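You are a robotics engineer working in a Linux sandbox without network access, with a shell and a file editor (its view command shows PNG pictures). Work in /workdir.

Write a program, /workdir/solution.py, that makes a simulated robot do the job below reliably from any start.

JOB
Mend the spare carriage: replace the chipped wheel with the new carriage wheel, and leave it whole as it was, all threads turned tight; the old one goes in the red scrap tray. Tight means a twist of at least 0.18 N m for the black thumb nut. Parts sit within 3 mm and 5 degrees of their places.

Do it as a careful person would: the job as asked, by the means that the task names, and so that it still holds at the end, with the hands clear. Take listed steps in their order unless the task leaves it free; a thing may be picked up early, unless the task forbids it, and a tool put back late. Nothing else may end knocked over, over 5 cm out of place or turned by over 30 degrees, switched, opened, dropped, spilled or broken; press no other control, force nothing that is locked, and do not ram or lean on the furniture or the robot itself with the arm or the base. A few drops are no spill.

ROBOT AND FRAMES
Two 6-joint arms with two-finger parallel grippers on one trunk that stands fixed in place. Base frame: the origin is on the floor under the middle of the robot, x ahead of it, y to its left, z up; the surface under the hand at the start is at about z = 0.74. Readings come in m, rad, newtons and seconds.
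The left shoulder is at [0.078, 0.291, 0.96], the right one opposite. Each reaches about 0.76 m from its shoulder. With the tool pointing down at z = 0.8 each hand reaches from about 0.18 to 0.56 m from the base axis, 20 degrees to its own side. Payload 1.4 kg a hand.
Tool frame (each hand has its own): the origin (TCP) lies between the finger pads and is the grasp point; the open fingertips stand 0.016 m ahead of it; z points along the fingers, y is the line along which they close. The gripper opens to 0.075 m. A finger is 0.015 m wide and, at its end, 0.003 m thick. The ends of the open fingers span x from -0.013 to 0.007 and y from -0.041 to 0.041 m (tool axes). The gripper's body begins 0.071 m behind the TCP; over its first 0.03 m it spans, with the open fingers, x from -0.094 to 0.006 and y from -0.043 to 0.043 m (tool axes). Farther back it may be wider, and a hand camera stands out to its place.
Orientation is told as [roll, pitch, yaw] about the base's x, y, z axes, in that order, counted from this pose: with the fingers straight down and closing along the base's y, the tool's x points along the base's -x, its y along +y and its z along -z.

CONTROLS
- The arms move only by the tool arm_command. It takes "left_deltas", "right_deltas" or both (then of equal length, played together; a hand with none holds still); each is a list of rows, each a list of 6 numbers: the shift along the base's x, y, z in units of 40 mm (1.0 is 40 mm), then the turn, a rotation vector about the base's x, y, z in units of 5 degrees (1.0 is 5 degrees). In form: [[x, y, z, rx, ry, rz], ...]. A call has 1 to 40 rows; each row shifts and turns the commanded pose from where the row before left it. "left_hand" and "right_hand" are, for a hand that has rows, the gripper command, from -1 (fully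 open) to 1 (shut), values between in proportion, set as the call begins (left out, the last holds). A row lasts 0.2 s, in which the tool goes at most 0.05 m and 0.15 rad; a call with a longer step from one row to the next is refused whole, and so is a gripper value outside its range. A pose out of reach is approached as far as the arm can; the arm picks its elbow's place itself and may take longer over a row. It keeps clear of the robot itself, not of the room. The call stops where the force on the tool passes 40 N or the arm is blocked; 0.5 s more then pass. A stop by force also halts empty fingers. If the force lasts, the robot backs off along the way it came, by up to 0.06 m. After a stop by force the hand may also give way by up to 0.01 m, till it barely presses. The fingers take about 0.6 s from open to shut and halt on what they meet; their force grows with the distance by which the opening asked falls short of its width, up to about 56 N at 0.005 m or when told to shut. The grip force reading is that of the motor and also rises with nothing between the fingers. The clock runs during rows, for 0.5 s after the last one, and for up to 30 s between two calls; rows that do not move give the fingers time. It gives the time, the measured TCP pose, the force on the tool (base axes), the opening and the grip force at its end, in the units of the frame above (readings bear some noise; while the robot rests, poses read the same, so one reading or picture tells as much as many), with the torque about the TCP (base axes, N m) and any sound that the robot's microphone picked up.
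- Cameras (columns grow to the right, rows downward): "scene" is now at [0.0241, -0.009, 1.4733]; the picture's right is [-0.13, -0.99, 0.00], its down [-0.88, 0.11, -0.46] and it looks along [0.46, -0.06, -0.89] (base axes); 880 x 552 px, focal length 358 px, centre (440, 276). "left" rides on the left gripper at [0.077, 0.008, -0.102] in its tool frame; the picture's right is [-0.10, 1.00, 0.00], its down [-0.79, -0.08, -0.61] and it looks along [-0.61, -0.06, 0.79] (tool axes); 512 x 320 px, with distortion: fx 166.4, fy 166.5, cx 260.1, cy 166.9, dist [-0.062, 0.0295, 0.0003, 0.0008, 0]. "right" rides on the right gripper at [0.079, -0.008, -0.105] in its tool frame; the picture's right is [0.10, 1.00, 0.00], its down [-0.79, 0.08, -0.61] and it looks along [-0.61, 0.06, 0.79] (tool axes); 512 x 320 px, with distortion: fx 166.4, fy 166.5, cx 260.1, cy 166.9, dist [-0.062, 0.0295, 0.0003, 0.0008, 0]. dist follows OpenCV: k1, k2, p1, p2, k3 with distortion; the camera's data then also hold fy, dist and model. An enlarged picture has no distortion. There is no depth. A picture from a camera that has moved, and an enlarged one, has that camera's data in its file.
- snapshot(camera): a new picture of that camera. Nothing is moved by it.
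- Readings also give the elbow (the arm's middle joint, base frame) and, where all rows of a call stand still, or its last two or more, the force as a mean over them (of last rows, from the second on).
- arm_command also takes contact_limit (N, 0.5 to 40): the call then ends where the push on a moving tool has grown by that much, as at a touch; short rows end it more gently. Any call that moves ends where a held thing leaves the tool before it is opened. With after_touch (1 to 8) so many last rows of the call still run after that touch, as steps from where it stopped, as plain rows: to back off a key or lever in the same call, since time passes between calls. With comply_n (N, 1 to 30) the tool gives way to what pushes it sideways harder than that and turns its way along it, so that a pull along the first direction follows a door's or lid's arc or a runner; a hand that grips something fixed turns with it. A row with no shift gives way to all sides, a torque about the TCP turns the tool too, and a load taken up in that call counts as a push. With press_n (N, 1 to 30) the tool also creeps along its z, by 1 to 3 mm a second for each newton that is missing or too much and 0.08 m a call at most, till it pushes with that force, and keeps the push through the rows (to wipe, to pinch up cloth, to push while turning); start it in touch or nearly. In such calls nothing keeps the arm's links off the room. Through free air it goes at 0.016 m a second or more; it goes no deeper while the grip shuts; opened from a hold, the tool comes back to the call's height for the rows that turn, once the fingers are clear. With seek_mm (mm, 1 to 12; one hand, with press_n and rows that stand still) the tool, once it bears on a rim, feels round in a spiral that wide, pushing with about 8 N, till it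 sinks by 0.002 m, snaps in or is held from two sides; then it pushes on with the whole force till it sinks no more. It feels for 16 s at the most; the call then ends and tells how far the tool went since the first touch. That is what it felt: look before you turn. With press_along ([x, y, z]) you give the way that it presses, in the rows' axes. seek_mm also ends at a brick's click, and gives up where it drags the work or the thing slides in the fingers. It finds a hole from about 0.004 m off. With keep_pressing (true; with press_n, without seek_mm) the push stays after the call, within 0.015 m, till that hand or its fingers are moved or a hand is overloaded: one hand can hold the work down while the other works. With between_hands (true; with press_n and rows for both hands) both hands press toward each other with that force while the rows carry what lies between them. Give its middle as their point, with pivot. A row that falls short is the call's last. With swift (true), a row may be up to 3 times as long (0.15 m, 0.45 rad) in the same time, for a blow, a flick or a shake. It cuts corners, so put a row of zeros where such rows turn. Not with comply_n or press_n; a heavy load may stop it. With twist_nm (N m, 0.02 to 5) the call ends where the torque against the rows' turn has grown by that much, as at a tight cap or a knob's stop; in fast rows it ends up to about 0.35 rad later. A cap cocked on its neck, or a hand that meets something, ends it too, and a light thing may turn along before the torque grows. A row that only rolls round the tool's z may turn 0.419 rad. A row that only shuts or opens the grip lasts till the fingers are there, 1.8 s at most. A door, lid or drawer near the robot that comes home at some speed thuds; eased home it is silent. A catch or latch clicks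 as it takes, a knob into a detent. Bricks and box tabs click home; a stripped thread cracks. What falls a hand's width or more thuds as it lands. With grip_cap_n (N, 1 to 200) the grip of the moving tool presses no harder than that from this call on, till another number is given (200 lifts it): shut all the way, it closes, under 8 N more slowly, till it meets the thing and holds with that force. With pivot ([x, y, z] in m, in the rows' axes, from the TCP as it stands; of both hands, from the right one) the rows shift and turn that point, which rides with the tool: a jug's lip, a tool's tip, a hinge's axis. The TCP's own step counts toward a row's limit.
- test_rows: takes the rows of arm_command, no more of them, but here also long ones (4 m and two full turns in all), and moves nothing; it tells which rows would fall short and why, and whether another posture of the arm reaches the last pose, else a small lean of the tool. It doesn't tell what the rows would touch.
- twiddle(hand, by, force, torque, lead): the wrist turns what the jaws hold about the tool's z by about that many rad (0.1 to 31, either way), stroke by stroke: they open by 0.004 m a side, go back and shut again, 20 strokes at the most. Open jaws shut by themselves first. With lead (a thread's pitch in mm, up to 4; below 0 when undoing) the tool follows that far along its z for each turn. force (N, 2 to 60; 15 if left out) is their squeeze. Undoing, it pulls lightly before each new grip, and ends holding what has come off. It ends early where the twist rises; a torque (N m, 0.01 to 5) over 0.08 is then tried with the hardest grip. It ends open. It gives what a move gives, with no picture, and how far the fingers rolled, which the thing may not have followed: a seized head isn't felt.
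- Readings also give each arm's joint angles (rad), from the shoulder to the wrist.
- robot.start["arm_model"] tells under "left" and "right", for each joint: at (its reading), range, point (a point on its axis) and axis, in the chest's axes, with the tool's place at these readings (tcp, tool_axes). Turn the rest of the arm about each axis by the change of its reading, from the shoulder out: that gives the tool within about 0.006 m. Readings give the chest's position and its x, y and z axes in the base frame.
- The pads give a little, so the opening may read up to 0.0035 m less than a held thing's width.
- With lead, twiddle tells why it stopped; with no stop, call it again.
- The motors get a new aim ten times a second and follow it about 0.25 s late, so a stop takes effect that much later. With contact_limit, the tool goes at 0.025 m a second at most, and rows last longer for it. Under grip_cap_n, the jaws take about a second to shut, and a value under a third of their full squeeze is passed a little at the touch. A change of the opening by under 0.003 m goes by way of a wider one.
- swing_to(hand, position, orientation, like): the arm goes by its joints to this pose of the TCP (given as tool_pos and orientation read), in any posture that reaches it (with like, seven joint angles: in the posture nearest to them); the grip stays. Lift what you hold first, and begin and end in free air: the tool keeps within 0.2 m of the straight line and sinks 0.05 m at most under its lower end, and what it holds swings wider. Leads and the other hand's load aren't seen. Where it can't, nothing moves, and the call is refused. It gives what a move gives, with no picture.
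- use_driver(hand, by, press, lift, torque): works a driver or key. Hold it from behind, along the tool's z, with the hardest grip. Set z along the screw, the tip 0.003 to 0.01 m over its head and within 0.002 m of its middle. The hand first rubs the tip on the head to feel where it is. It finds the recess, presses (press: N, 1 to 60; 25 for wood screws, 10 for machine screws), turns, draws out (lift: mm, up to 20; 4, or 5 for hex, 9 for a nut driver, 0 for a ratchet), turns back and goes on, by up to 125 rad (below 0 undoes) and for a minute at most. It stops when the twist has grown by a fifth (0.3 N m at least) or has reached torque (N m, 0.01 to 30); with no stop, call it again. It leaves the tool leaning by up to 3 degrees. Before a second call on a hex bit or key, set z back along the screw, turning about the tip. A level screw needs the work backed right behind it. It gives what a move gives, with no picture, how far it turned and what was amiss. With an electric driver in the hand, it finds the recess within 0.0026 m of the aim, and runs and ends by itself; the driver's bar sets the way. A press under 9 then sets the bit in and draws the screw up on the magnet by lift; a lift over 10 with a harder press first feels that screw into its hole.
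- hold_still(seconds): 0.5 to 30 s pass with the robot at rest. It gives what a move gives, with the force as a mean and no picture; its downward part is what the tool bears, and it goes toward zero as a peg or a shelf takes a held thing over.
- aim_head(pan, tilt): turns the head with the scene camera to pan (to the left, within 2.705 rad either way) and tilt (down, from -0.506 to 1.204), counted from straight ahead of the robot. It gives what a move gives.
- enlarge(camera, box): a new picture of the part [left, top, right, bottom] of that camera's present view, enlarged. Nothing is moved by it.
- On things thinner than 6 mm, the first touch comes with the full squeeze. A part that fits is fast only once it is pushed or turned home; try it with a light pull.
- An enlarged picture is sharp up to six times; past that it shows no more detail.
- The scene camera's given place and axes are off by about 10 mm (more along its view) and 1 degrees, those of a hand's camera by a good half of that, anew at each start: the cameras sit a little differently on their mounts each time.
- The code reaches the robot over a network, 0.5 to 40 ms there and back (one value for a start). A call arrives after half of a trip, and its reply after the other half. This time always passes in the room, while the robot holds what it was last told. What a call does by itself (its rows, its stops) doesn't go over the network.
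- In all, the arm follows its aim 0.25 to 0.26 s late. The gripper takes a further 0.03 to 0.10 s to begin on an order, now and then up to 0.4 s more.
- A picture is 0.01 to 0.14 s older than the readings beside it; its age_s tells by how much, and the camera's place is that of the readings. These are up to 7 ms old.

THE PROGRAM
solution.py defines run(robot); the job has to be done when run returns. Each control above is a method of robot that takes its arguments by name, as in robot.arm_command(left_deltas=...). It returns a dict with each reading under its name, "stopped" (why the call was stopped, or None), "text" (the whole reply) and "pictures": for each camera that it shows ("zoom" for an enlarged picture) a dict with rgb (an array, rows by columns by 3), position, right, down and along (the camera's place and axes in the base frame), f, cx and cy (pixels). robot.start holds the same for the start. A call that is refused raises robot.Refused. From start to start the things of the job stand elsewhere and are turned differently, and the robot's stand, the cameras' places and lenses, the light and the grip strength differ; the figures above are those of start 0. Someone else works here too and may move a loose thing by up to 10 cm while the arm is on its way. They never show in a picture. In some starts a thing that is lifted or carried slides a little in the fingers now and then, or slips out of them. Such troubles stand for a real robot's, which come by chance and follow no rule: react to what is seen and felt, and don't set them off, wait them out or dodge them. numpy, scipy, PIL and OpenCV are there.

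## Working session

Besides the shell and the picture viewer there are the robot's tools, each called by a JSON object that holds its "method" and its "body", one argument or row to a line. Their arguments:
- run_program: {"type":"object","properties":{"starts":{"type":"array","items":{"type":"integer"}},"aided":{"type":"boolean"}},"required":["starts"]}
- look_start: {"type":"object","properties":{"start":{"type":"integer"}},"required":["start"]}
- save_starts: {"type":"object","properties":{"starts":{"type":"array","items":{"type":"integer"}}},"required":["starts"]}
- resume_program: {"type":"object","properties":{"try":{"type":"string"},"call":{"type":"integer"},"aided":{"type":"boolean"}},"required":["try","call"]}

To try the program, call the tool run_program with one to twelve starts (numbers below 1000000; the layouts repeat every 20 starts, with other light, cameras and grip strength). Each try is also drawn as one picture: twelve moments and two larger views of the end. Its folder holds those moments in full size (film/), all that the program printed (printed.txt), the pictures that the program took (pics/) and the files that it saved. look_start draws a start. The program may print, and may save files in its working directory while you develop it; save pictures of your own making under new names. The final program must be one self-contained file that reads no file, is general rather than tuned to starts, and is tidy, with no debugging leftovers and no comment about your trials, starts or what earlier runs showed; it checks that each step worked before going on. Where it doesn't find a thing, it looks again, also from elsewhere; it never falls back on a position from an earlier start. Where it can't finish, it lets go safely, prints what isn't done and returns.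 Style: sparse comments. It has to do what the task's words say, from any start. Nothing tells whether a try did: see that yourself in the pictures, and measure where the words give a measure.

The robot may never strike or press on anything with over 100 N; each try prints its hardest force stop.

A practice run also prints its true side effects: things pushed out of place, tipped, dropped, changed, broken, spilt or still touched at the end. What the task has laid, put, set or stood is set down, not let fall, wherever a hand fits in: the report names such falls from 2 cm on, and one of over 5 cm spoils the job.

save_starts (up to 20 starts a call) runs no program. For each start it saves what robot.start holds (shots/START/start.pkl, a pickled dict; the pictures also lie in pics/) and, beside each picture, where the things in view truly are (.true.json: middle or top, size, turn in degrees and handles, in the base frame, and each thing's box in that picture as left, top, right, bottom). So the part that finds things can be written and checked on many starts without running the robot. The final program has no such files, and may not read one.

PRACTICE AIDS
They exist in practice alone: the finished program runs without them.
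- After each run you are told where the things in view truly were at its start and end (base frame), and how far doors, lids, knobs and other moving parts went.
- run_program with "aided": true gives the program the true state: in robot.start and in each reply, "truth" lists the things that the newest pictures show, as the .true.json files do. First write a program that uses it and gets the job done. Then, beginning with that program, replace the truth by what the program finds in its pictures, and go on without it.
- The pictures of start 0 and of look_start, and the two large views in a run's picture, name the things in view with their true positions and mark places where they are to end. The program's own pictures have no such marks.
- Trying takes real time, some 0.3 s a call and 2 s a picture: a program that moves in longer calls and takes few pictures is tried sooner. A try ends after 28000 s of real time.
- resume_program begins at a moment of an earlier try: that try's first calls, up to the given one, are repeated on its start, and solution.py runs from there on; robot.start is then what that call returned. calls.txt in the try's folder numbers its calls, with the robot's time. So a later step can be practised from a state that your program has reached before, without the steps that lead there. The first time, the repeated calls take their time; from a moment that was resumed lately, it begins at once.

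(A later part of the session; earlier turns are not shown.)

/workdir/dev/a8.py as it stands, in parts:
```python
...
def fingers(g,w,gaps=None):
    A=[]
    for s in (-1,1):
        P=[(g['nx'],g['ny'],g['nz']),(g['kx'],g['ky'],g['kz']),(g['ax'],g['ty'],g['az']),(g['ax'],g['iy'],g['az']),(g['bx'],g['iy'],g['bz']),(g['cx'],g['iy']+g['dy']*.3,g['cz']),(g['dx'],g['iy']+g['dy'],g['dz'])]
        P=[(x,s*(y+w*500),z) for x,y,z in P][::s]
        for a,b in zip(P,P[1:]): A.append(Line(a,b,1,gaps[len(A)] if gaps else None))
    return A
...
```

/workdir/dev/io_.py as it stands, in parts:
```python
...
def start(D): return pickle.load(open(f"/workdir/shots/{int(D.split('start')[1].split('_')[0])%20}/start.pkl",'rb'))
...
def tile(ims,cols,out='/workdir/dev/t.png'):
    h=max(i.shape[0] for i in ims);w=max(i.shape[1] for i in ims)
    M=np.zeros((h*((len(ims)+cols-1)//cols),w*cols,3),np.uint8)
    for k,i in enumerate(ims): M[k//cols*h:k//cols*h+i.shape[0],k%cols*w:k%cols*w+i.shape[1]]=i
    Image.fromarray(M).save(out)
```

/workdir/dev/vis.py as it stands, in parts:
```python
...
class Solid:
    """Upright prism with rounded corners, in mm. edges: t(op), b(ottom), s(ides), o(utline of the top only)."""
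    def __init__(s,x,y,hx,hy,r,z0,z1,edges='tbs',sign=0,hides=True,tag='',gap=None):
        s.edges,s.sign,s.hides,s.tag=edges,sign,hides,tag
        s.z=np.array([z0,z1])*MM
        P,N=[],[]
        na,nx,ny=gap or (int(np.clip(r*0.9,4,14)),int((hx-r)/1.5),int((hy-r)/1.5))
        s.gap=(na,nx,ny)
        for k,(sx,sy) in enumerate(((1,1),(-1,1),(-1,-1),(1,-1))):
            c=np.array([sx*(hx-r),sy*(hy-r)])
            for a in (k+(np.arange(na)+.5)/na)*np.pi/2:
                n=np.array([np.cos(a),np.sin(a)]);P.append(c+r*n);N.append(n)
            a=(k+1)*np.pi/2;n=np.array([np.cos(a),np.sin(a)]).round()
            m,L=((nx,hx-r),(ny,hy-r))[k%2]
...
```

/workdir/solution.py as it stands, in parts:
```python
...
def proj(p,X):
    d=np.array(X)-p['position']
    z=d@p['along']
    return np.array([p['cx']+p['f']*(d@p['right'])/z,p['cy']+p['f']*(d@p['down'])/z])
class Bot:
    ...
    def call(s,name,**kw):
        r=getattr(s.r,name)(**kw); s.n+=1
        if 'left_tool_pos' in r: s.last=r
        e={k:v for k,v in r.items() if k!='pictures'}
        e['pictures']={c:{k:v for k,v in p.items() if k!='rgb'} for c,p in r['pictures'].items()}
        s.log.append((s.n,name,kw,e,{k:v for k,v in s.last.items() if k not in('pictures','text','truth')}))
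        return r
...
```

```bash
cd /workdir; mkdir -p src; cat > src/a_base.py <<'E'
"""Mend the spare carriage: take it apart, swap the chipped wheel, and build it up again."""
import cv2
import numpy as np
from scipy.optimize import least_squares
from scipy.spatial.transform import Rotation

MM = 1e-3
TABLE = 0.74
UP = np.array([0.0, 0.0, 1.0])
FINGERS_DOWN = np.diag([-1.0, 1.0, -1.0])


class Failed(Exception):
    pass


class Slipped(Exception):
    pass


def pose(R=None, p=(0, 0, 0)):
    T = np.eye(4)
    T[:3, 3] = p
    if R is not None:
        T[:3, :3] = R
    return T


def inv(T):
    return pose(T[:3, :3].T, -T[:3, :3].T @ T[:3, 3])


def apply(T, X):
    return np.asarray(X) @ T[:3, :3].T + T[:3, 3]


def turn(w):
    return Rotation.from_rotvec(w).as_matrix()


def rotvec(R):
    return Rotation.from_matrix(R).as_rotvec()


def step(v):
    return pose(turn(v[3:]), v[:3])


def between(A, B):
    """Shift and turn that lead from pose A to pose B, in their common axes."""
    return np.r_[B[:3, 3] - A[:3, 3], rotvec(B[:3, :3] @ A[:3, :3].T)]


def moved(T, shift=(0, 0, 0), w=(0, 0, 0)):
    return pose(turn(w) @ T[:3, :3], T[:3, 3] + shift)


def heading(v):
    return np.arctan2(v[1], v[0])


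def tilt(T):
    return np.arccos(np.clip(T[2, 2], -1, 1))


def attitude(yaw, lean):
    return Rotation.from_euler('yz', [-lean, yaw]).as_matrix() @ FINGERS_DOWN


E
cat > src/b_vision.py <<'E'
class Solid:
    """Upright prism with rounded corners, in mm.

    edges names the contours to match: t(op), o(utline of the top), b(ottom), s(ides).
    sign is 1 where the solid is darker than what lies behind it, -1 where lighter.
    """

    def __init__(self, x, y, hx, hy, r, z0, z1, edges='obs', sign=0, gap=None):
        self.edges, self.sign, self.z = edges, sign, np.array([z0, z1]) * MM
        self.hides = z1 > z0
        self.gap = arc, *flat = gap or (int(np.clip(r * 0.9, 4, 14)), int((hx - r) / 1.5), int((hy - r) / 1.5))
        points, normals = [], []
        for k, (sx, sy) in enumerate(((1, 1), (-1, 1), (-1, -1), (1, -1))):
            corner = np.array([x + sx * (hx - r), y + sy * (hy - r)])
            for a in (k + (np.arange(arc) + 0.5) / arc) * np.pi / 2:
                normals.append(np.array([np.cos(a), np.sin(a)]))
                points.append(corner + r * normals[-1])
            n = np.array(((0, 1), (-1, 0), (0, -1), (1, 0))[k])
            length, count = 2 * ((hx, hy)[k % 2] - r), flat[k % 2]
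            for i in range(count):
                normals.append(n)
                points.append(corner + r * n + np.array([-n[1], n[0]]) * length * (i + 0.5) / count)
        self.P, self.N = np.array(points) * MM, np.array(normals, float)
        new = np.abs(self.N - np.roll(self.N, 1, 0)).sum(1) > 1e-6
        walls = np.c_[self.N, np.zeros(len(new)), (self.N * self.P).sum(1)][new]
        self.planes = np.vstack([walls, [0, 0, 1, self.z[1]], [0, 0, -1, -self.z[0]]])

    def samples(self, eye):
        facing = ((eye[:2] - self.P) * self.N).sum(1)
        along = np.c_[-self.N[:, 1], self.N[:, 0], 0 * facing]
        over, under = eye[2] > self.z[1], eye[2] < self.z[0]
        top = ((facing < 0) == over) & ('o' in self.edges) | ('t' in self.edges and over)
        bottom = ((facing < 0) == under) & ('b' in self.edges)
        X = [np.c_[self.P, 0 * facing + z][m] for z, m in zip(self.z, (bottom, top))]
        D = [along[bottom] * (-1 if under else 1), along[top] * (1 if over else -1)]
        n = int((self.z[1] - self.z[0]) / 0.002 + 0.3)
        if 's' in self.edges and n:
            after = np.roll(facing, -1)
            for i in np.nonzero(facing * after < 0)[0]:
                p = self.P[i] + (np.roll(self.P, -1, 0)[i] - self.P[i]) * facing[i] / (facing[i] - after[i])
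                X.append(np.c_[np.tile(p, (n, 1)), np.linspace(*self.z, 2 * n + 1)[1::2]])
                D.append(np.tile(UP * np.sign(facing[i]), (n, 1)))
        return np.vstack(X), np.vstack(D)

    def covers(self, eye, X):
        rate = (X - eye) @ self.planes[:, :3].T + 1e-12
        t = (self.planes[:, 3] + 0.0005 - self.planes[:, :3] @ eye) / rate
        enter, leave = np.where(rate < 0, t, 0).max(1), np.where(rate > 0, t, 9).min(1)
        return (enter < leave) & ((1 - enter) * np.linalg.norm(X - eye, axis=1) > 0.0025)


def disc(x, y, r, z0, z1, edges='obs', sign=0, gap=None):
    return Solid(x, y, r, r, r, z0, z1, edges, sign, gap)


class Line:
    hides, sign = False, 1

    def __init__(self, a, b):
        length = np.linalg.norm(b - a)
        self.X = np.linspace(a, b, int(np.clip(length / 0.0006, 3, 24)) + 2)[1:-1]
        self.D = np.tile((b - a) / length, (len(self.X), 1))

    def samples(self, eye):
        return self.X, self.D


def outline(model, eye):
    found = [s.samples(eye) for s in model]
    X, D = (np.vstack(a) for a in zip(*found))
    owner = np.repeat(np.arange(len(model)), [len(x) for x, _ in found])
    seen = np.ones(len(X), bool)
    for k, s in enumerate(model):
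        if s.hides:
            seen &= ~s.covers(eye, X) | (owner == k)
    return X[seen], D[seen], np.array([s.sign for s in model])[owner[seen]]


class View:
    """A picture without distortion. Poses named T lead from a model's frame to the camera's."""

    def __init__(self, picture):
        self.rgb = np.asarray(picture['rgb'])
        self.f, self.c = picture['f'], np.array([picture['cx'], picture['cy']]) - 0.5
        self.img = cv2.GaussianBlur(self.rgb.astype(np.float32), (0, 0), 0.8)
        self.size = np.array(self.rgb.shape[1::-1])
        self.mask = np.zeros(self.rgb.shape[:2], np.uint8)
        self.blockers = []
        self.channels = None

    def pixel(self, Y):
        return self.c + self.f * Y[..., :2] / np.maximum(Y[..., 2:], 1e-3)

    def hide(self, Y, grow=2):
        hull = cv2.convexHull(np.clip(self.pixel(Y), -9000, 9000).round().astype(np.int32))
        cv2.fillConvexPoly(self.mask, hull, 1)
        cv2.polylines(self.mask, [hull], True, 1, 2 * grow + 1)

    def colour(self, u):
        u = np.atleast_2d(u).astype(np.float32)
        return cv2.remap(self.img, u[..., 0], u[..., 1], cv2.INTER_LINEAR, borderMode=cv2.BORDER_REPLICATE)

    def edges(self, model, T, margin=3):
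        X, D, sign = outline(model, inv(T)[:3, 3])
        Y = apply(T, X)
        u = self.pixel(Y)
        d = self.pixel(apply(T, X + 1e-4 * D)) - u
        d /= np.linalg.norm(d, axis=1)[:, None] + 1e-12
        k = np.clip(u, 0, self.size - 1).astype(int)
        ok = (Y[:, 2] > 0.02) & (u > margin).all(1) & (u < self.size - 1 - margin).all(1)
        ok &= self.mask[k[:, 1], k[:, 0]] == 0
        for solid, place in self.blockers:
            back = inv(place)
            ok &= ~solid.covers(back[:3, 3], apply(back, Y))
        return X[ok], u[ok], np.c_[-d[:, 1], d[:, 0]][ok], sign[ok]

    def search(self, u, n, sign, reach):
        """Offset along n to the likeliest edge near each pixel u, and that edge's weight."""
        t = np.arange(-reach - 1.5, reach + 1.51, 0.5)
        side = np.c_[-n[:, 1], n[:, 0]]
        profile = sum(self.colour((u + k * side)[:, None] + n[:, None] * t[:, None]) for k in (-1.2, 0, 1.2)) / 3
        slope = profile[:, 2:] - profile[:, :-2]
        size = np.sqrt((slope ** 2).mean(2) + 2 * slope.var(2)) * (sign[:, None] * slope.sum(2) >= 0)
        a, b, c, t = size[:, :-2], size[:, 1:-1], size[:, 2:], t[2:-2]
        score = np.sqrt(b) * np.exp(-0.75 * (t / reach) ** 2) * ((b >= a) & (b > c))
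        best = np.arange(len(u)), score.argmax(1)
        a, b, c = a[best], b[best], c[best]
        offset = t[best[1]] + 0.5 * np.clip(0.5 * (a - c) / np.minimum(a - 2 * b + c, -1e-6), -1, 1)
        return offset, np.clip((b - 1.2) / 4, 0, 1) * (score[best] > 0)

    def match(self, model, T, reach):
        X, u, n, sign = self.edges(model, T)
        if not len(X):
            return np.zeros((0, 6)), np.zeros(0), np.zeros(0)
        Y = apply(T, X)
        g = (np.c_[n, -(n * Y[:, :2]).sum(1) / Y[:, 2]] * self.f / Y[:, 2:]) @ T[:3, :3]
        return (np.c_[g, np.cross(X, g)], *self.search(u, n, sign, reach))

    def edge_maps(self):
        if self.channels is None:
            log = np.log(cv2.GaussianBlur(self.img, (0, 0), 0.9) + 15)
            gx, gy = (cv2.Sobel(log, -1, *d) / 8 for d in ((1, 0), (0, 1)))
            xx, xy, yy, sx, sy = (a.mean(2) for a in (gx * gx, gx * gy, gy * gy, gx, gy))
            maps = []
            for a in np.arange(16) * np.pi / 8:
                c, s = np.float32(np.cos(a)), np.float32(np.sin(a))
                across = np.abs(c * c * xx + 2 * c * s * xy + s * s * yy)
                m = np.clip((np.sqrt(across) - 1.5 * np.sqrt(np.abs(xx + yy - across))) / 0.04, 0, 1)
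                m, rising = (m * 255).astype(np.uint8), c * sx + s * sy > 0
                maps.append([cv2.dilate(x, np.ones((5, 5))) for x in (m, m * rising, m * ~rising)])
            self.channels = np.pad(np.array(maps), ((0, 0), (0, 0), (1, 1), (1, 1)), constant_values=50)
        return self.channels

    def scan(self, model, guesses, reach, keep=3):
        """Slide each guessed outline over the picture; return the poses that cover most edges."""
        maps, shifts, found = self.edge_maps(), 3 * np.arange(-(reach // 3), reach // 3 + 1).astype(int), []
        for T in guesses:
            _, u, n, sign = self.edges(model, T, -reach)
            if len(u) < 12:
                continue
            some = slice(None, None, len(u) // 250 + 1)
            u, n, sign = u[some].round().astype(int), n[some], sign[some]
            way = (np.arctan2(n[:, 1], n[:, 0]) / np.pi * 8).round().astype(int) % 16
            cols = np.clip(u[:, :1] + shifts + 1, 0, self.size[0] + 1)
            rows = np.clip(u[:, 1:] + shifts + 1, 0, self.size[1] + 1)
            score = maps[way[:, None, None], sign[:, None, None], rows[:, :, None], cols[:, None, :]].mean(0)
            j, i = np.unravel_index(score.argmax(), score.shape)
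            a = np.r_[u.mean(0) - self.c, self.f]
            b = a + [shifts[i], shifts[j], 0]
            found.append((score[j, i], pose(turn(np.cross(a, b) / np.linalg.norm(a) / np.linalg.norm(b))) @ T))
        return [T for _, T in sorted(found, key=lambda f: -f[0])[:keep]]


def refine(sights, T, prior, spread, reaches=(8, 6, 4, 3, 2, 2)):
    """Fit one pose to the edges of (view, model) pairs; return it with the share of edges found."""
    W, quality = np.diag(1 / np.asarray(spread, float) ** 2), 0.0
    for reach in reaches:
        J, offset, weight = (np.concatenate(a) for a in zip(*(v.match(m, T, reach) for v, m in sights)))
        if len(offset) < 12:
            return T, 0.0
        change, pull = np.zeros(6), W @ between(np.eye(4), inv(T) @ prior)
        for cut in (2 * reach, reach, 0.6 * reach, max(1.2, 0.4 * reach)):
            w = weight * np.clip(1 - ((offset - J @ change) / cut) ** 2, 0, 1) ** 2
            change = np.linalg.solve((J.T * w) @ J + W, J.T @ (w * offset) + pull)
        T = T @ step(change)
        quality = float((weight * (np.abs(offset - J @ change) < 1.2)).mean())
    return T, quality


def locate(view, model, prior, spread, reach, guesses=None, keep=3):
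    starts = [prior] + view.scan(model, guesses or [prior], reach, keep)
    return max((refine([(view, model)], T, prior, spread) for T in starts), key=lambda fit: fit[1])


def camera_pose(picture):
    axes = np.c_[picture['right'], picture['down'], picture['along']]
    return pose(Rotation.from_matrix(axes).as_matrix(), picture['position'])


def close_up(robot, camera, Y, border=6, most=5.5):
    """Enlarged picture of the points Y, given in the camera's frame."""
    lens = robot.start['pictures'][camera]
    size = np.array(lens['rgb'].shape[1::-1])
    ray = Y[:, :2] / np.maximum(Y[:, 2:], 0.02)
    k1, k2 = lens.get('dist', (0, 0))[:2]
    r2 = np.minimum((ray ** 2).sum(1, keepdims=True), 4)
    u = np.clip(lens['f'] * ray * (1 + k1 * r2 + k2 * r2 ** 2) + [lens['cx'], lens['cy']], 0, size)
    half = size / 2 * np.clip(((np.ptp(u, axis=0) + 2 * border) / size).max(), 1 / most, 1)
    middle = np.clip((u.min(0) + u.max(0)) / 2, half, size - half)
    box = [int(round(a)) for a in np.r_[middle - half, middle + half]]
    return View(robot.enlarge(camera=camera, box=box)['pictures']['zoom'])


def corners(centre, half):
    return centre + np.array([(a, b, c) for a in (-1, 1) for b in (-1, 1) for c in (-1, 1)]) * half


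E
cat > src/c_arm.py <<'E'
FINGER = np.array([(6.9, 21.9, -46), (6.5, 7.7, -11.4), (6.5, 2.9, 15.6), (6.5, -0.1, 15.6), (-5.6, -0.1, 14.8),
                   (-24.1, 0.5, -5.35), (-44.85, 1.85, -30)]) * MM
JOINTS = [0, 1, 3, 4, 5, 6]
DRAG = np.array([4, 12, 11, 8, 5, 7]) * 1e-3
SHAKE = np.array([10, 36, -30, 18, 10, 15]) * 1e-3
STIFFNESS = np.array([80.0, 80, 80, 10, 10, 10])


def finger_points(width, side):
    return (FINGER + [0, width / 2, 0]) * [1, side, 1]


def finger_model(width):
    rims = [finger_points(width, side)[::side] for side in (-1, 1)]
    return [Line(a, b) for rim in rims for a, b in zip(rim, rim[1:])]


class Arm:
    """One arm, addressed in true poses: its joint errors are learnt from what its camera sees."""

    def __init__(self, robot, hand):
        self.robot, self.hand, self.reading = robot, hand, robot.start
        model = robot.start['arm_model'][hand]
        chest = pose(Rotation.from_matrix(np.array(robot.start['chest axes']).T).as_matrix(),
                     robot.start['chest position'])
        self.zero, self.limits = np.array(model['at'])[JOINTS], np.array(model['range'])[JOINTS]
        self.points = apply(chest, np.array(model['point'])[JOINTS])
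        self.axes = np.array(model['axis'])[JOINTS] @ chest[:3, :3].T
        self.axes /= np.linalg.norm(self.axes, axis=1)[:, None]
        self.home = chest @ pose(Rotation.from_matrix(np.array(model['tool_axes']).T).as_matrix(), model['tcp'])
        self.base = self.points[0]
        self.q = self.aim = self.solve(self.read_pose(), self.zero)
        self.mount = inv(self.read_pose()) @ camera_pose(robot.start['pictures'][hand])
        self.offsets, self.shift, self.fixes = np.zeros(6), np.zeros(3), []
        self.nudge = np.zeros(6)

    def read(self, name):
        return np.array(self.reading[f'{self.hand}_{name}'])

    def read_pose(self):
        R = Rotation.from_euler('xyz', self.read('orientation')).as_matrix()
        return pose(R @ FINGERS_DOWN, self.read('tool_pos'))

    @property
    def width(self):
        return float(self.read('gripper_width'))

    def forward(self, q):
        T, axes, points = np.eye(4), [], []
        turns = turn(self.axes * (q - self.zero)[:, None])
        for axis, point, R in zip(self.axes, self.points, turns):
            axes.append(T[:3, :3] @ axis)
            points.append(apply(T, point))
            T = T @ pose(R, point - R @ point)
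        T = T @ self.home
        return T, np.c_[np.cross(axes, T[:3, 3] - np.array(points)), axes].T

    def solve(self, T, q):
        for _ in range(40):
            now, J = self.forward(q)
            error = between(now, T)
            if np.abs(error).max() < 1e-6:
                return q
            dq = np.linalg.solve(J.T @ J + 1e-6 * np.eye(6), J.T @ error)
            q = q + dq * min(1, 0.3 / np.abs(dq).max())
            q[2] = max(q[2], 0.02)
        return None

    def joints_for(self, T, near=None):
        q = self.solve(moved(T, -self.shift - self.nudge[:3], -self.nudge[3:]),
                       (self.q if near is None else near) + self.offsets)
        return None if q is None else q - self.offsets

    def pose_at(self, q):
        return moved(self.forward(q + self.offsets)[0], self.shift + self.nudge[:3], self.nudge[3:])

    def reaches(self, T, elbow=0.45):
        q = self.joints_for(T, self.zero)
        if q is None:
            return False
        return q[2] > elbow and (q > self.limits[:, 0] + 0.05).all() and (q < self.limits[:, 1] - 0.05).all()

    @property
    def tool(self):
        return self.pose_at(self.q)

    @property
    def camera(self):
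        return self.tool @ self.mount

    def learn(self, tool):
        """Take in the true pose of the tool as it stands."""
        self.fixes = self.fixes[-39:] + [(self.q, tool)]
        spread = np.array([0.02, 0.012, 0.012, 0.06, 0.06, 0.06, 0.025, 0.025, 0.01])
        noise = np.array([0.6] * 3 + [3.0] * 3) * 1e-3 * len(self.fixes) ** 0.25

        def misfit(x, q, T):
            return between(moved(self.forward(q + x[:6])[0], x[6:]), T)

        fit = least_squares(lambda y: np.concatenate([y] + [misfit(y * spread, *f) / noise for f in self.fixes]),
                            np.r_[self.offsets, self.shift] / spread, loss='soft_l1', f_scale=3, max_nfev=8)
        x = fit.x * spread
        self.offsets, self.shift = x[:6], x[6:]
        self.nudge = misfit(x, self.q, tool)

    def call(self, name, **options):
        self.reading = getattr(self.robot, name)(**options)
        q = self.read('joint angles')[JOINTS]
        fine = self.solve(self.read_pose(), q)
        self.q = q if fine is None else fine
        return self.reading

    def send(self, path, width=None, **options):
        """Play a list of joint aims, one for each row."""
        if width is not None:
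            options[f'{self.hand}_hand'] = float(np.clip(1 - 2 * width / 0.075, -1, 1))
        for k in range(0, len(path), 40):
            part = [self.aim] + list(path[k:k + 40])
            poses = [self.forward(q)[0] for q in part]
            unit = np.r_[[0.04] * 3, [np.radians(5)] * 3]
            options[f'{self.hand}_deltas'] = [(between(a, b) / unit).tolist() for a, b in zip(poses, poses[1:])]
            reply = self.call('arm_command', **options)
            self.aim = part[-1]
            if reply['stopped'] or 'out of reach' in reply['text']:
                self.aim = self.q
                return reply['stopped'] or 'out of reach'
        return None

    def route(self, goals, pace=0.03, swing=0.11, start=None):
        """Joint path along straight lines through the goals, easing in and out."""
        q = self.q if start is None else start
        here, path = self.pose_at(q), []
        for goal in goals:
            way = between(here, goal)
            n = int(np.ceil(max(np.linalg.norm(way[:3]) / pace, np.linalg.norm(way[3:]) / swing, 1e-6)))
            for s in np.clip((np.arange(n + 1) + 0.5) / n, 0, 1):
                q = self.joints_for(moved(here, s * way[:3], s * way[3:]), q)
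                if q is None:
                    raise Failed('a place is out of reach')
                path.append(q)
            here = goal
        return path

    def led(self, path):
        """The same path, with each joint aimed ahead by what its friction holds it back."""
        lead, out = np.clip(self.aim - self.q, -DRAG, DRAG), []
        for a, b in zip([self.q] + path, path):
            lead = np.clip(lead + 4 * (b - a), -DRAG, DRAG)
            out.append(b + lead)
        return out

    @staticmethod
    def shaken(q):
        """A dying shake frees the joints from friction and leaves them at q."""
        return [q + SHAKE * a * (-1) ** k for k, a in enumerate(np.linspace(1, 0.25, 8))] + [q]

    def move(self, *goals, width=None, pace=0.03, **options):
        return self.send(self.led(self.route(goals, pace)), width, **options)

    def settle(self, goal, within=0.0008, tries=4, width=None, pace=0.03):
        """Go to a pose in free air, precisely."""
        for _ in range(tries):
            path = self.route([goal], pace)
            if self.send(path[:-1] + self.shaken(path[-1]), width):
                return False
            miss = np.linalg.norm(between(self.tool, goal)[:3] * [1, 1, 0.7])
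            self.aim = self.aim + (self.q - self.aim) * (1 if miss > 0.003 else 0.7)
            if miss < within:
                return True
        return False

    def grip(self, width, rows=3, **options):
        return self.send([self.aim] * rows, width, **options)

    def picture(self, points, border=6, most=5.5):
        view = close_up(self.robot, self.hand, apply(inv(self.camera), points), border, most)
        for side in (-1, 1):
            rim = apply(inv(self.mount), finger_points(self.width, side))
            root = apply(inv(self.mount), [(x, side * (self.width / 2 + y), -0.06)
                                           for x in (0.007, -0.07) for y in (0.002, 0.026)])
            view.hide(rim[1:6])
            view.hide(np.vstack([rim[[0, 1, 5, 6]], root]))
        view.hide(apply(inv(self.mount), corners([-0.044, 0, -0.068], [0.05, 0.06, 0.008])))
        return view

    def find_mount(self):
        """Measure where the camera sits on the hand, from the outline of the fingers."""
        sights, prior = [], inv(self.mount)
        for width in (0.075, 0.03):
            self.grip(width)
            tips = np.vstack([finger_points(0.075, side)[1:6] for side in (-1, 1)] + [[0, 0, -0.03]])
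            sights.append((close_up(self.robot, self.hand, apply(prior, tips), 24), finger_model(self.width)))
        guesses = [moved(prior, np.array([x, y, z]) * MM) for x in (-7, 0, 7) for y in (-7, 0, 7)
                   for z in (-18, -12, -6, 0, 6, 12, 18)]
        starts = [T for view, model in sights for T in view.scan(model, guesses, 36)]
        T, quality = max((refine(sights, T, prior, [0.004] * 3 + [0.003] * 3, (12, 8, 6, 4, 3, 2, 2)) for T in starts),
                         key=lambda fit: fit[1])
        if quality > 0.75:
            self.mount = inv(T)
        return quality > 0.75


E
cat > dev/wrap.py <<'E'

import pickle as _pk, time as _tm
np.set_printoptions(precision=2,suppress=True,linewidth=200)
class _Log:
    def __init__(s,r):
        s._r=r;s.start=r.start;s.Refused=r.Refused;s.log=[];s.n=0;s.last=r.start;s.truth=r.start.get('truth',[])
        _pk.dump(dict(r.start),open('start.pkl','wb'))
    def __getattr__(s,name):
        def f(**kw):
            r=getattr(s._r,name)(**kw);s.n+=1
            if 'left_tool_pos' in r:s.last=r
            s.truth=r.get('truth',[])
            e={k:v for k,v in r.items() if k in('text','truth','stopped')}
            e['pictures']={c:{k:v for k,v in p.items() if k!='rgb'} for c,p in r['pictures'].items()}
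            s.log.append((s.n,name,kw,e,{k:v for k,v in s.last.items() if k not in('pictures','text','truth')}))
            ex=[x for x in r['text'].split('\n') if not x.startswith(('left_','right_','time','chest','head','left joints','right joints','taken')) and 'times; it has' not in x]
            if ex or r['stopped']: dbg('   TEXT',name,ex,r['stopped'])
            return r
        return f
_R=None
def dbg(*a):
    with open('out.txt','a') as f: print(f"[{_R.n} {_R.last['time']:.0f}s]",*a,file=f)
def tru(name):
    return [(t['centre'],t['yaw'],t['tilt']) for t in _R.truth if name in t['name'] and 'centre' in t]
_run=run
def run(robot):
    global _R
    _R=_Log(robot)
    try: _run(_R)
    finally: _pk.dump(_R.log,open('log.pkl','wb'))
E
cat > dev/e5.py <<'E'
def base_model():
    M=[Solid(0,0,94.9,65,8,0,17.6,'t'),Solid(0,0,69.6,45.7,8,17.6,25.4,'ob',1)]
    for a in (-1,1):
        for b in (-1,1):
            M+=[disc(84*a,54*b,3.5,18.5,18.5,'t'),disc(84*a,54*b,1.3,18.5,18.5,'t',1),disc(58*a,36*b,19.3,34,44.1,'ob' if (a,b)!=(-1,-1) else '',1)]
    return M
def plate_model(z=47):
    return [Solid(0,0,67.9,44.85,8,z-.5,z+6,'ob'),Solid(0,0,13.7,7.76,2,z+6,z+28.8)]+[disc(58*a,36*b,5.1,z+6,z+6,'t',1) for a in (-1,1) for b in (-1,1)]
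def look(A,C,M,first=False):
    v=A.picture(apply(C,corners([0,0,.03],[.095,.065,.02])),25 if first else 4)
    T0=inv(A.camera)@C
    if first:
        gs=[moved(T0@step([0,0,0,0,0,a]),T0[:3,3]*k) for a in (-.12,-.06,0,.06,.12) for k in (-.08,-.04,0,.04,.08)]
        T,q=locate(v,M,T0,[.02]*3+[.1]*3,75,gs,4)
    else: T,q=locate(v,M,T0,[.002]*3+[.005]*3,15)
    t=C@inv(T)@inv(A.mount); dbg('look',round(q,2),between(A.tool,t)*1000)
    if q>.5:A.learn(t)
def setup(robot):
    c=[t for t in robot.start['truth'] if 'cover' in t['name']][0]['centre']
    a=np.sqrt(.5);u,v=round((c[0]-c[1])*a,2),round((c[0]+c[1])*a,2)
    C=pose(turn([0,0,-np.pi/4]),[(u+v)*a,(v-u)*a,0.74])
    B=Arm(robot,'right');A=Arm(robot,'left')
    B.move(pose(FINGERS_DOWN,[.25,-.4,1.]))
    A.move(pose(attitude(-.3,.1),[.3,.28,.88]))
    m0=A.mount;dbg(A.find_mount(),between(m0,A.mount)*1000)
    yaw=heading(C[:3,3]-A.base)
    A.settle(pose(attitude(yaw,.3),apply(C,[-.07,0,.17])),1)
    M=base_model()+plate_model()+[disc(50*a,0,13.8,64,77.4,'obs',1) for a in (-1,1)]
    look(A,C,M,True)
    return A,B,C
def run(robot):
    A,B,C=setup(robot)
    M=base_model()+plate_model()+[disc(50*a,0,14,53,90,'') for a in (-1,1)]
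    for sx,lean in ((-1,.25),(1,.44)):
        P=apply(C,[sx*.05,0,.0765]);yaw=heading(P-A.base)
        def g(a,dz=0): 
            return pose(attitude(yaw+a,lean),P+[0,0,dz]-.003*np.array([np.cos(yaw+a),np.sin(yaw+a),0]))
        A.move(g(0,.06),width=.05)
        A.settle(g(0,.03),1);look(A,C,M)
        dbg(A.settle(g(0)));look(A,C,M)
        H=.85;dz=0;a0=0
        for k in range(16):
            A.send(A.led(A.route([g(a,dz) for a in np.linspace(a0,-H,18)[1:]],swing=9)[1::2]),.042)
            dbg('back',between(g(-H,dz),A.tool)*1000)
            A.settle(g(-H,dz),.002)
            A.grip(0,5,grip_cap_n=40);dbg('grip',A.width,A.read('finger_force'),between(g(-H,dz),A.tool)*1000)
            if k==0:
                for a in np.linspace(-H,-H+.3,7)[1:]:
                    A.move(g(a,dz));dbg(' t',A.read('wrist_torque'),A.read('contact_force'),(A.q-A.aim)*1000,tru('nut'))
            a1=-H+.3*(k==0)
            A.send(A.led(A.route([g(a,dz) for a in np.linspace(a1,H,18)[1:]],swing=9)[1::2]));a0=H
            dbg('stroke',k,between(g(H,dz),A.tool)*1000,A.read('wrist_torque'),A.read('contact_force'),tru('nut'))
            if k%3==0:look(A,C,M)
            z0=A.tool[2,3]
            A.move(g(H,dz+.015));dbg('pull',A.width,between(g(H,dz),A.tool)*1000,A.read('contact_force'),(A.q-A.aim)*1000,tru('nut'))
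            if A.tool[2,3]-z0>.009:break
            A.move(g(H,dz));A.grip(.042)
            dz+=.0004
        A.move(g(H,.04),g(0,.04));look(A,C,M)
        A.picture(corners(A.tool[:3,3]-[0,0,.02],.03))
        Q=apply(C,[-.17,.1+sx*.03,.018]);R=attitude(heading(Q-A.base),lean)
        A.move(pose(R,Q+[0,0,.1]),pose(R,Q+[0,0,.02]));A.settle(pose(R,Q+[0,0,.01]),1)
        A.move(pose(R,Q-[0,0,.008]),pace=.004);dbg('down',A.tool[2,3],A.read('contact_force'),tru('nut'))
        A.grip(.045);A.move(pose(R,Q+[0,0,.04]));A.picture(corners(Q,.03));dbg(tru('nut'))
        A.move(pose(R,Q+[0,0,.12]))
    sc=camera_pose(robot.start['pictures']['scene'])
    close_up(robot,'scene',apply(inv(sc),apply(C,corners([0,0,.03],[.095,.065,.02]))))
E
cat src/a_base.py src/b_vision.py src/c_arm.py dev/e5.py dev/wrap.py > solution.py
```

```text
(no output)
```

{"method": "run_program", "body": {
  "starts": [1],
  "aided": true
}}

```text
start 1: the program ran to its end; ended at 602 s after 299 calls; force stops 0; side effects: none; picture: runs/008_start1/film.png
truly, at the start (base frame, m): carriage wheel middle [0.494, 0.24, 0.747], turned -86.0 degrees; carriage wheel middle [0.496, -0.01, 0.779], turned -45.0 degrees; carriage wheel middle [0.547, 0.041, 0.779], turned -45.0 degrees; carriage wheel middle [0.465, 0.123, 0.779], turned -45.0 degrees; carriage cover plate middle [0.481, 0.057, 0.802], turned -45.0 degrees; black thumb nut middle [0.445, 0.092, 0.81], turned -45.0 degrees; black thumb nut middle [0.516, 0.021, 0.81], turned -45.0 degrees; chipped wheel middle [0.414, 0.072, 0.779], turned -45.0 degrees; red scrap tray top [0.656, -0.028, 0.744], turned -25.0 degrees; letter y cutout middle [0.278, 0.394, 0.748], turned -51.0 degrees; letter a cutout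 middle [0.228, 0.444, 0.748], turned -35.0 degrees; letter o cutout middle [0.332, 0.448, 0.748], turned -50.0 degrees; letter c cutout middle [0.282, 0.499, 0.748], turned -57.0 degrees; letter m cutout middle [0.387, 0.503, 0.748], turned -41.0 degrees
truly, at the end (base frame, m): carriage wheel middle [0.494, 0.24, 0.747], turned -86.0 degrees; carriage wheel middle [0.496, -0.01, 0.779], turned -45.0 degrees; carriage wheel middle [0.547, 0.041, 0.779], turned -45.0 degrees; carriage wheel middle [0.465, 0.123, 0.779], turned -45.0 degrees; carriage cover plate middle [0.481, 0.057, 0.802], turned -45.0 degrees; brass collar middle [0.445, 0.092, 0.797], turned -45.0 degrees; brass collar middle [0.516, 0.021, 0.797], turned -45.0 degrees; black thumb nut middle [0.445, 0.092, 0.816], turned 82.0 degrees; black thumb nut middle [0.516, 0.021, 0.816], turned 80.0 degrees; chipped wheel middle [0.414, 0.072, 0.779], turned -45.0 degrees; red scrap tray top [0.656, -0.028, 0.744], turned -25.0 degrees; letter y cutout middle [0.278, 0.394, 0.748], turned -51.0 degrees; letter o cutout middle [0.332, 0.448, 0.748], turned -50.0 degrees; letter m cutout middle [0.387, 0.503, 0.748], turned -41.0 degrees; leaflet middle [0.736, 0.328, 0.873], turned -31.0 degrees; letter a cutout middle [0.228, 0.444, 0.748], turned -35.0 degrees
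```

```bash
cd /workdir; D=$(ls -d runs/* | tail -1); cut -c1-230 $D/out.txt | head -70; wc -l $D/out.txt
```

```text
[6 8s] True [ 4.71 -0.43 -4.11 -3.68 -0.18  7.71]
[8 12s] look 0.94 [ -1.94  -0.3    0.8  -20.28  -3.74  39.72]
[11 16s] look 0.92 [-0.43 -0.48 -0.15  0.47 -0.4  -1.52]
[15 26s] False
[16 26s] look 0.89 [ 0.93  1.05  0.23 -1.47 -2.25  3.43]
[17 30s] back [ 2.78 -0.4   3.72 -9.35 -1.91 -0.36]
[19 35s] grip 0.0262 34.5 [ 1.18 -0.31  0.61 -7.93  1.33 -1.08]
[20 36s]  t [-0.03 -0.15 -0.05] [ 0.9 -0.5 -0.5] [ -3.81  14.7  -19.29  14.78 -12.88 -21.73] [([0.445, 0.092, 0.81], -43.0, 0), ([0.516, 0.021, 0.81], -45.0, 0)]
[21 37s]  t [ 0.03  0.03 -0.1 ] [-0.9  0.3 -0.3] [ -3.1   11.6  -12.82   7.4  -10.02 -15.79] [([0.445, 0.092, 0.81], -40.0, 0), ([0.516, 0.021, 0.81], -45.0, 0)]
[22 38s]  t [ 0.04 -0.25 -0.03] [-1.3 -0.7  0. ] [ -3.31  13.12 -15.16   9.94  -9.68 -17.83] [([0.445, 0.092, 0.81], -37.0, 0), ([0.516, 0.021, 0.81], -45.0, 0)]
[23 39s]  t [ 0.   -0.15 -0.08] [-0.1 -0.5  0.2] [ -2.4   14.77 -18.97  13.48  -7.4  -11.99] [([0.445, 0.092, 0.81], -34.0, 0), ([0.516, 0.021, 0.81], -45.0, 0)]
[24 40s]  t [ 0.    0.16 -0.02] [ 2.  -0.9  0.2] [ -0.13  14.63 -20.04  14.36  -9.4  -14.86] [([0.445, 0.092, 0.81], -31.0, 0), ([0.516, 0.021, 0.81], -45.0, 0)]
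[25 40s]  t [-0.15 -0.03 -0.04] [ 1.  -0.6  0.4] [ -3.09  12.29 -14.45   6.88  -7.5   -7.85] [([0.445, 0.092, 0.811], -27.0, 0), ([0.516, 0.021, 0.81], -45.0, 0)]
[26 44s] stroke 0 [ 0.8  -0.58  0.66  1.15 -1.02 -0.92] [ 0.14  0.25 -0.04] [-0.4 -0.2 -0.3] [([0.445, 0.092, 0.811], 54.0, 0), ([0.516, 0.021, 0.81], -45.0, 0)]
[27 44s] look 0.86 [ 0.06  0.88  0.01 -2.48  2.19  0.93]
[28 45s] pull 0.0262 [-0.33  0.9   1.84  1.68  4.35  5.98] [  0.1   0.6 -12.3] [ -5.67  32.34  31.1  -42.99  -4.9   -2.56] [([0.445, 0.092, 0.811], 54.0, 0), ([0.516, 0.021, 0.81], -45.0, 0)]
[31 52s] back [ 1.93  0.86  2.7  -1.79 -4.69  2.39]
[33 56s] grip 0.0268 35.5 [ 0.83  0.16  0.49  0.62 -1.28 -1.31]
[34 60s] stroke 1 [ 0.55  0.09  0.74  5.17  3.18 -5.25] [-0.31  0.   -0.02] [-1.2  1.3 -0.1] [([0.445, 0.092, 0.811], 152.0, 0), ([0.516, 0.021, 0.81], -45.0, 0)]
[35 61s] pull 0.0268 [-0.04  0.59  1.93  4.49  5.19  1.73] [  0.8   1.3 -11.8] [ -2.49  35.4   25.29 -38.82   6.63  -6.06] [([0.445, 0.092, 0.811], 152.0, 0), ([0.516, 0.021, 0.81], -45.0, 0)]
[38 67s] back [ 2.74  0.47  2.31 -3.72 -5.1  -0.62]
[40 72s] grip 0.0268 35.0 [ 0.93  1.26 -0.41  0.6  -1.25  2.69]
[41 76s] stroke 2 [ 0.16  0.1  -0.47  1.48  8.35 -1.83] [-0.32 -0.16 -0.01] [-1.7  3.7  0.1] [([0.445, 0.092, 0.811], -111.0, 0), ([0.516, 0.021, 0.81], -45.0, 0)]
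[42 77s] pull 0.0268 [-0.73  0.49  0.7   6.54 11.28  9.64] [ 0.5  0.8 -8.4] [ -4.1   41.23  19.98 -31.39  -3.15   2.57] [([0.445, 0.092, 0.811], -110.0, 0), ([0.516, 0.021, 0.81], -45.0, 0)]
[45 83s] back [ 1.43  0.15  2.59  3.08 -3.71  3.43]
[47 88s] grip 0.0262 35.4 [ 1.13  0.06  0.39  3.47 -5.69 -2.08]
[48 91s] stroke 3 [ 0.96  0.4   0.65  4.79 -2.08  0.33] [ 0.15  0.13 -0.05] [-1.3  0.4 -0.2] [([0.445, 0.092, 0.812], -13.0, 0), ([0.516, 0.021, 0.81], -45.0, 0)]
[49 91s] look 0.84 [ 0.27  0.07  0.05  1.25  0.1  -0.98]
[50 92s] pull 0.0262 [ 0.52  0.67  1.89  7.27  0.52 -0.17] [ 1.4 -0.2 -9.2] [ -2.61  34.52  27.15 -42.85  11.1   -7.69] [([0.445, 0.092, 0.812], -13.0, 0), ([0.516, 0.021, 0.81], -45.0, 0)]
[53 98s] back [  1.56   0.65   2.66  -1.17 -11.43   1.1 ]
[55 103s] grip 0.0266 35.2 [ 1.16  1.24  0.95  3.37 -8.56  3.64]
[56 107s] stroke 4 [ 0.4  -0.15  1.22  7.24 -9.02 -7.81] [ 0.18  0.19 -0.06] [-0.3  0.2  0.9] [([0.445, 0.092, 0.812], 85.0, 0), ([0.516, 0.021, 0.81], -45.0, 0)]
[57 108s] pull 0.0266 [ 0.23  1.77  2.1   8.15 -2.27  4.87] [ -1.1   1.  -11.8] [  3.43  29.54  35.04 -47.09  13.83  -4.04] [([0.445, 0.092, 0.812], 86.0, 0), ([0.516, 0.021, 0.81], -45.0, 0)]
[60 114s] back [ 0.86 -0.26  1.96 -0.49 -4.34  2.4 ]
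[62 118s] grip 0.027 35.1 [ 1.56 -0.55 -0.84 -0.09 -6.32 -3.1 ]
[63 122s] stroke 5 [ 1.81  0.47 -0.5  10.65 -3.71 -3.59] [-0.34  0.   -0.03] [-0.4  2.3 -0.2] [([0.445, 0.092, 0.812], -177.0, 0), ([0.516, 0.021, 0.81], -45.0, 0)]
[64 123s] pull 0.027 [ 1.13  1.77  0.68 11.53 -0.13  4.87] [  1.8  -0.9 -10.4] [  2.38  37.69  26.68 -43.49  15.71  -4.58] [([0.445, 0.092, 0.812], -176.0, 0), ([0.516, 0.021, 0.81], -45.0, 0)]
[67 130s] back [ 1.36  0.34  1.96  0.07 -7.22  2.14]
[69 134s] grip 0.0267 35.3 [ 1.06 -0.16 -0.14  0.26 -8.22 -2.62]
[70 138s] stroke 6 [ 1.23  0.37 -0.22  9.04  1.24  7.34] [-0.2  -0.1  -0.04] [-1.3  2.   0.1] [([0.445, 0.092, 0.813], -79.0, 0), ([0.516, 0.021, 0.81], -45.0, 0)]
[71 138s] look 0.85 [ 0.07  0.01  0.06 -1.48  0.13  0.09]
[72 139s] pull 0.0266 [0.3  0.58 1.34 5.74 3.89 5.13] [  1.5   0.6 -10.4] [ -3.04  36.84  25.28 -40.12   8.91  11.38] [([0.445, 0.092, 0.813], -79.0, 0), ([0.516, 0.021, 0.81], -45.0, 0)]
[75 145s] back [  1.01   0.46   1.91   0.32 -10.59   4.21]
[77 150s] grip 0.0262 34.8 [ 1.21 -0.24  1.11 -0.03 -8.73 -0.27]
[78 154s] stroke 7 [ 1.38  0.37  0.86 10.95 -9.28 -3.4 ] [-0.04 -0.03 -0.05] [-1.6  1.7  0.1] [([0.445, 0.092, 0.813], 19.0, 0), ([0.516, 0.021, 0.81], -45.0, 0)]
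[79 155s] pull 0.0262 [ 0.7   1.68  2.13 11.54 -1.53  8.25] [ -1.9   0.8 -10.6] [  4.1   33.29  28.19 -41.    17.07  -0.38] [([0.445, 0.092, 0.813], 20.0, 0), ([0.516, 0.021, 0.81], -45.0, 0)]
[82 161s] back [  2.21  -0.24   1.51   0.32 -10.6    3.21]
[84 166s] grip 0.0268 35.3 [ 1.52 -0.14 -0.89  1.59 -6.46 -0.75]
[85 170s] stroke 8 [ 1.78  0.48 -0.64  8.23 -7.03 -3.96] [ 0.15  0.14 -0.03] [ 1.4  0.5 -0.3] [([0.445, 0.092, 0.814], 118.0, 0), ([0.516, 0.021, 0.81], -45.0, 0)]
[86 170s] pull 0.0268 [ 0.59  1.58  0.44  9.76 -2.27  0.74] [  0.2   0.7 -11.8] [  2.19  33.79  34.62 -50.88  14.64  -7.88] [([0.445, 0.092, 0.814], 118.0, 0), ([0.516, 0.021, 0.81], -45.0, 0)]
[89 177s] back [ 0.51  0.36  1.9   1.39 -5.47  2.01]
[91 181s] grip 0.027 34.8 [ 0.81 -0.94  0.71  1.92 -8.37 -2.26]
[92 185s] stroke 9 [ 1.69  0.28  1.15  9.15 -3.54 -1.5 ] [-0.07  0.02 -0.02] [ 0.8  0.6 -0.8] [([0.445, 0.092, 0.814], -144.0, 0), ([0.516, 0.021, 0.81], -45.0, 0)]
[93 185s] look 0.85 [-0.3   0.18 -0.48  1.34  1.17  0.71]
[94 186s] pull 0.027 [0.7  1.17 1.37 7.09 1.89 5.63] [ 0.7  1.5 -9.2] [  2.76  35.79  27.01 -42.03  11.    -3.25] [([0.445, 0.092, 0.814], -144.0, 0), ([0.516, 0.021, 0.81], -45.0, 0)]
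[97 192s] back [ 0.76  0.42  2.24 -1.32 -5.35  1.69]
[99 197s] grip 0.0266 35.0 [ 0.96  0.32 -0.67  1.18 -7.85  0.43]
[100 201s] stroke 10 [ 0.89  0.57 -0.13  7.13  1.82  0.63] [-0.09  0.09 -0.02] [ 0.1  1.6 -0.2] [([0.445, 0.092, 0.814], -48.0, 0), ([0.516, 0.021, 0.81], -45.0, 0)]
[101 202s] pull 0.0262 [-0.3   0.76  0.54  9.25  7.84  4.56] [  0.2   1.9 -11.9] [ -3.48  40.1   22.73 -35.68  10.11  -2.61] [([0.445, 0.092, 0.814], -48.0, 0), ([0.516, 0.021, 0.81], -45.0, 0)]
[104 208s] back [ 1.06  0.42  2.54 -2.13 -6.47  3.92]
[106 213s] grip 0.0266 34.8 [ 1.16 -0.58  0.85 -4.28 -5.89  2.66]
[107 217s] stroke 11 [ 1.48  0.56  1.07 11.73 -3.05 -2.53] [-0.04  0.04 -0.04] [-1.   2.1  0.2] [([0.445, 0.092, 0.815], 50.0, 0), ([0.516, 0.021, 0.81], -45.0, 0)]
[108 218s] pull 0.0266 [ 0.89  1.77  2.34 13.24  1.76  5.17] [ -0.6   0.4 -11.6] [  3.69  36.41  21.68 -34.6   16.42  -3.86] [([0.445, 0.092, 0.815], 50.0, 0), ([0.516, 0.021, 0.81], -45.0, 0)]
[111 224s] back [ 1.96 -0.67  3.14 -0.78 -8.24 -1.58]
[113 228s] grip 0.027 35.2 [ 1.36 -0.77  1.04 -0.78 -8.26 -3.58]
[114 232s] stroke 12 [ 1.49  0.57  1.08  9.25 -4.83  0.73] [ 0.07  0.15 -0.05] [0.  0.7 0.5] [([0.445, 0.092, 0.815], 148.0, 0), ([0.516, 0.021, 0.81], -45.0, 0)]
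[115 232s] look 0.86 [ 0.27  0.05  0.41  0.67 -2.5  -0.92]
[116 233s] pull 0.027 [ 1.47  2.13  2.67 12.65 -3.19  7.8 ] [ -1.4   0.7 -11. ] [  2.85  33.06  26.28 -40.14  18.58  -2.19] [([0.445, 0.092, 0.815], 149.0, 0), ([0.516, 0.021, 0.81], -45.0, 0)]
[119 240s] back [  2.    -0.11   2.46  -2.97 -10.97   6.47]
[121 244s] grip 0.0267 34.9 [ 1.5   0.1   0.85  0.09 -5.5   2.29]
166 runs/008_start1/out.txt
```

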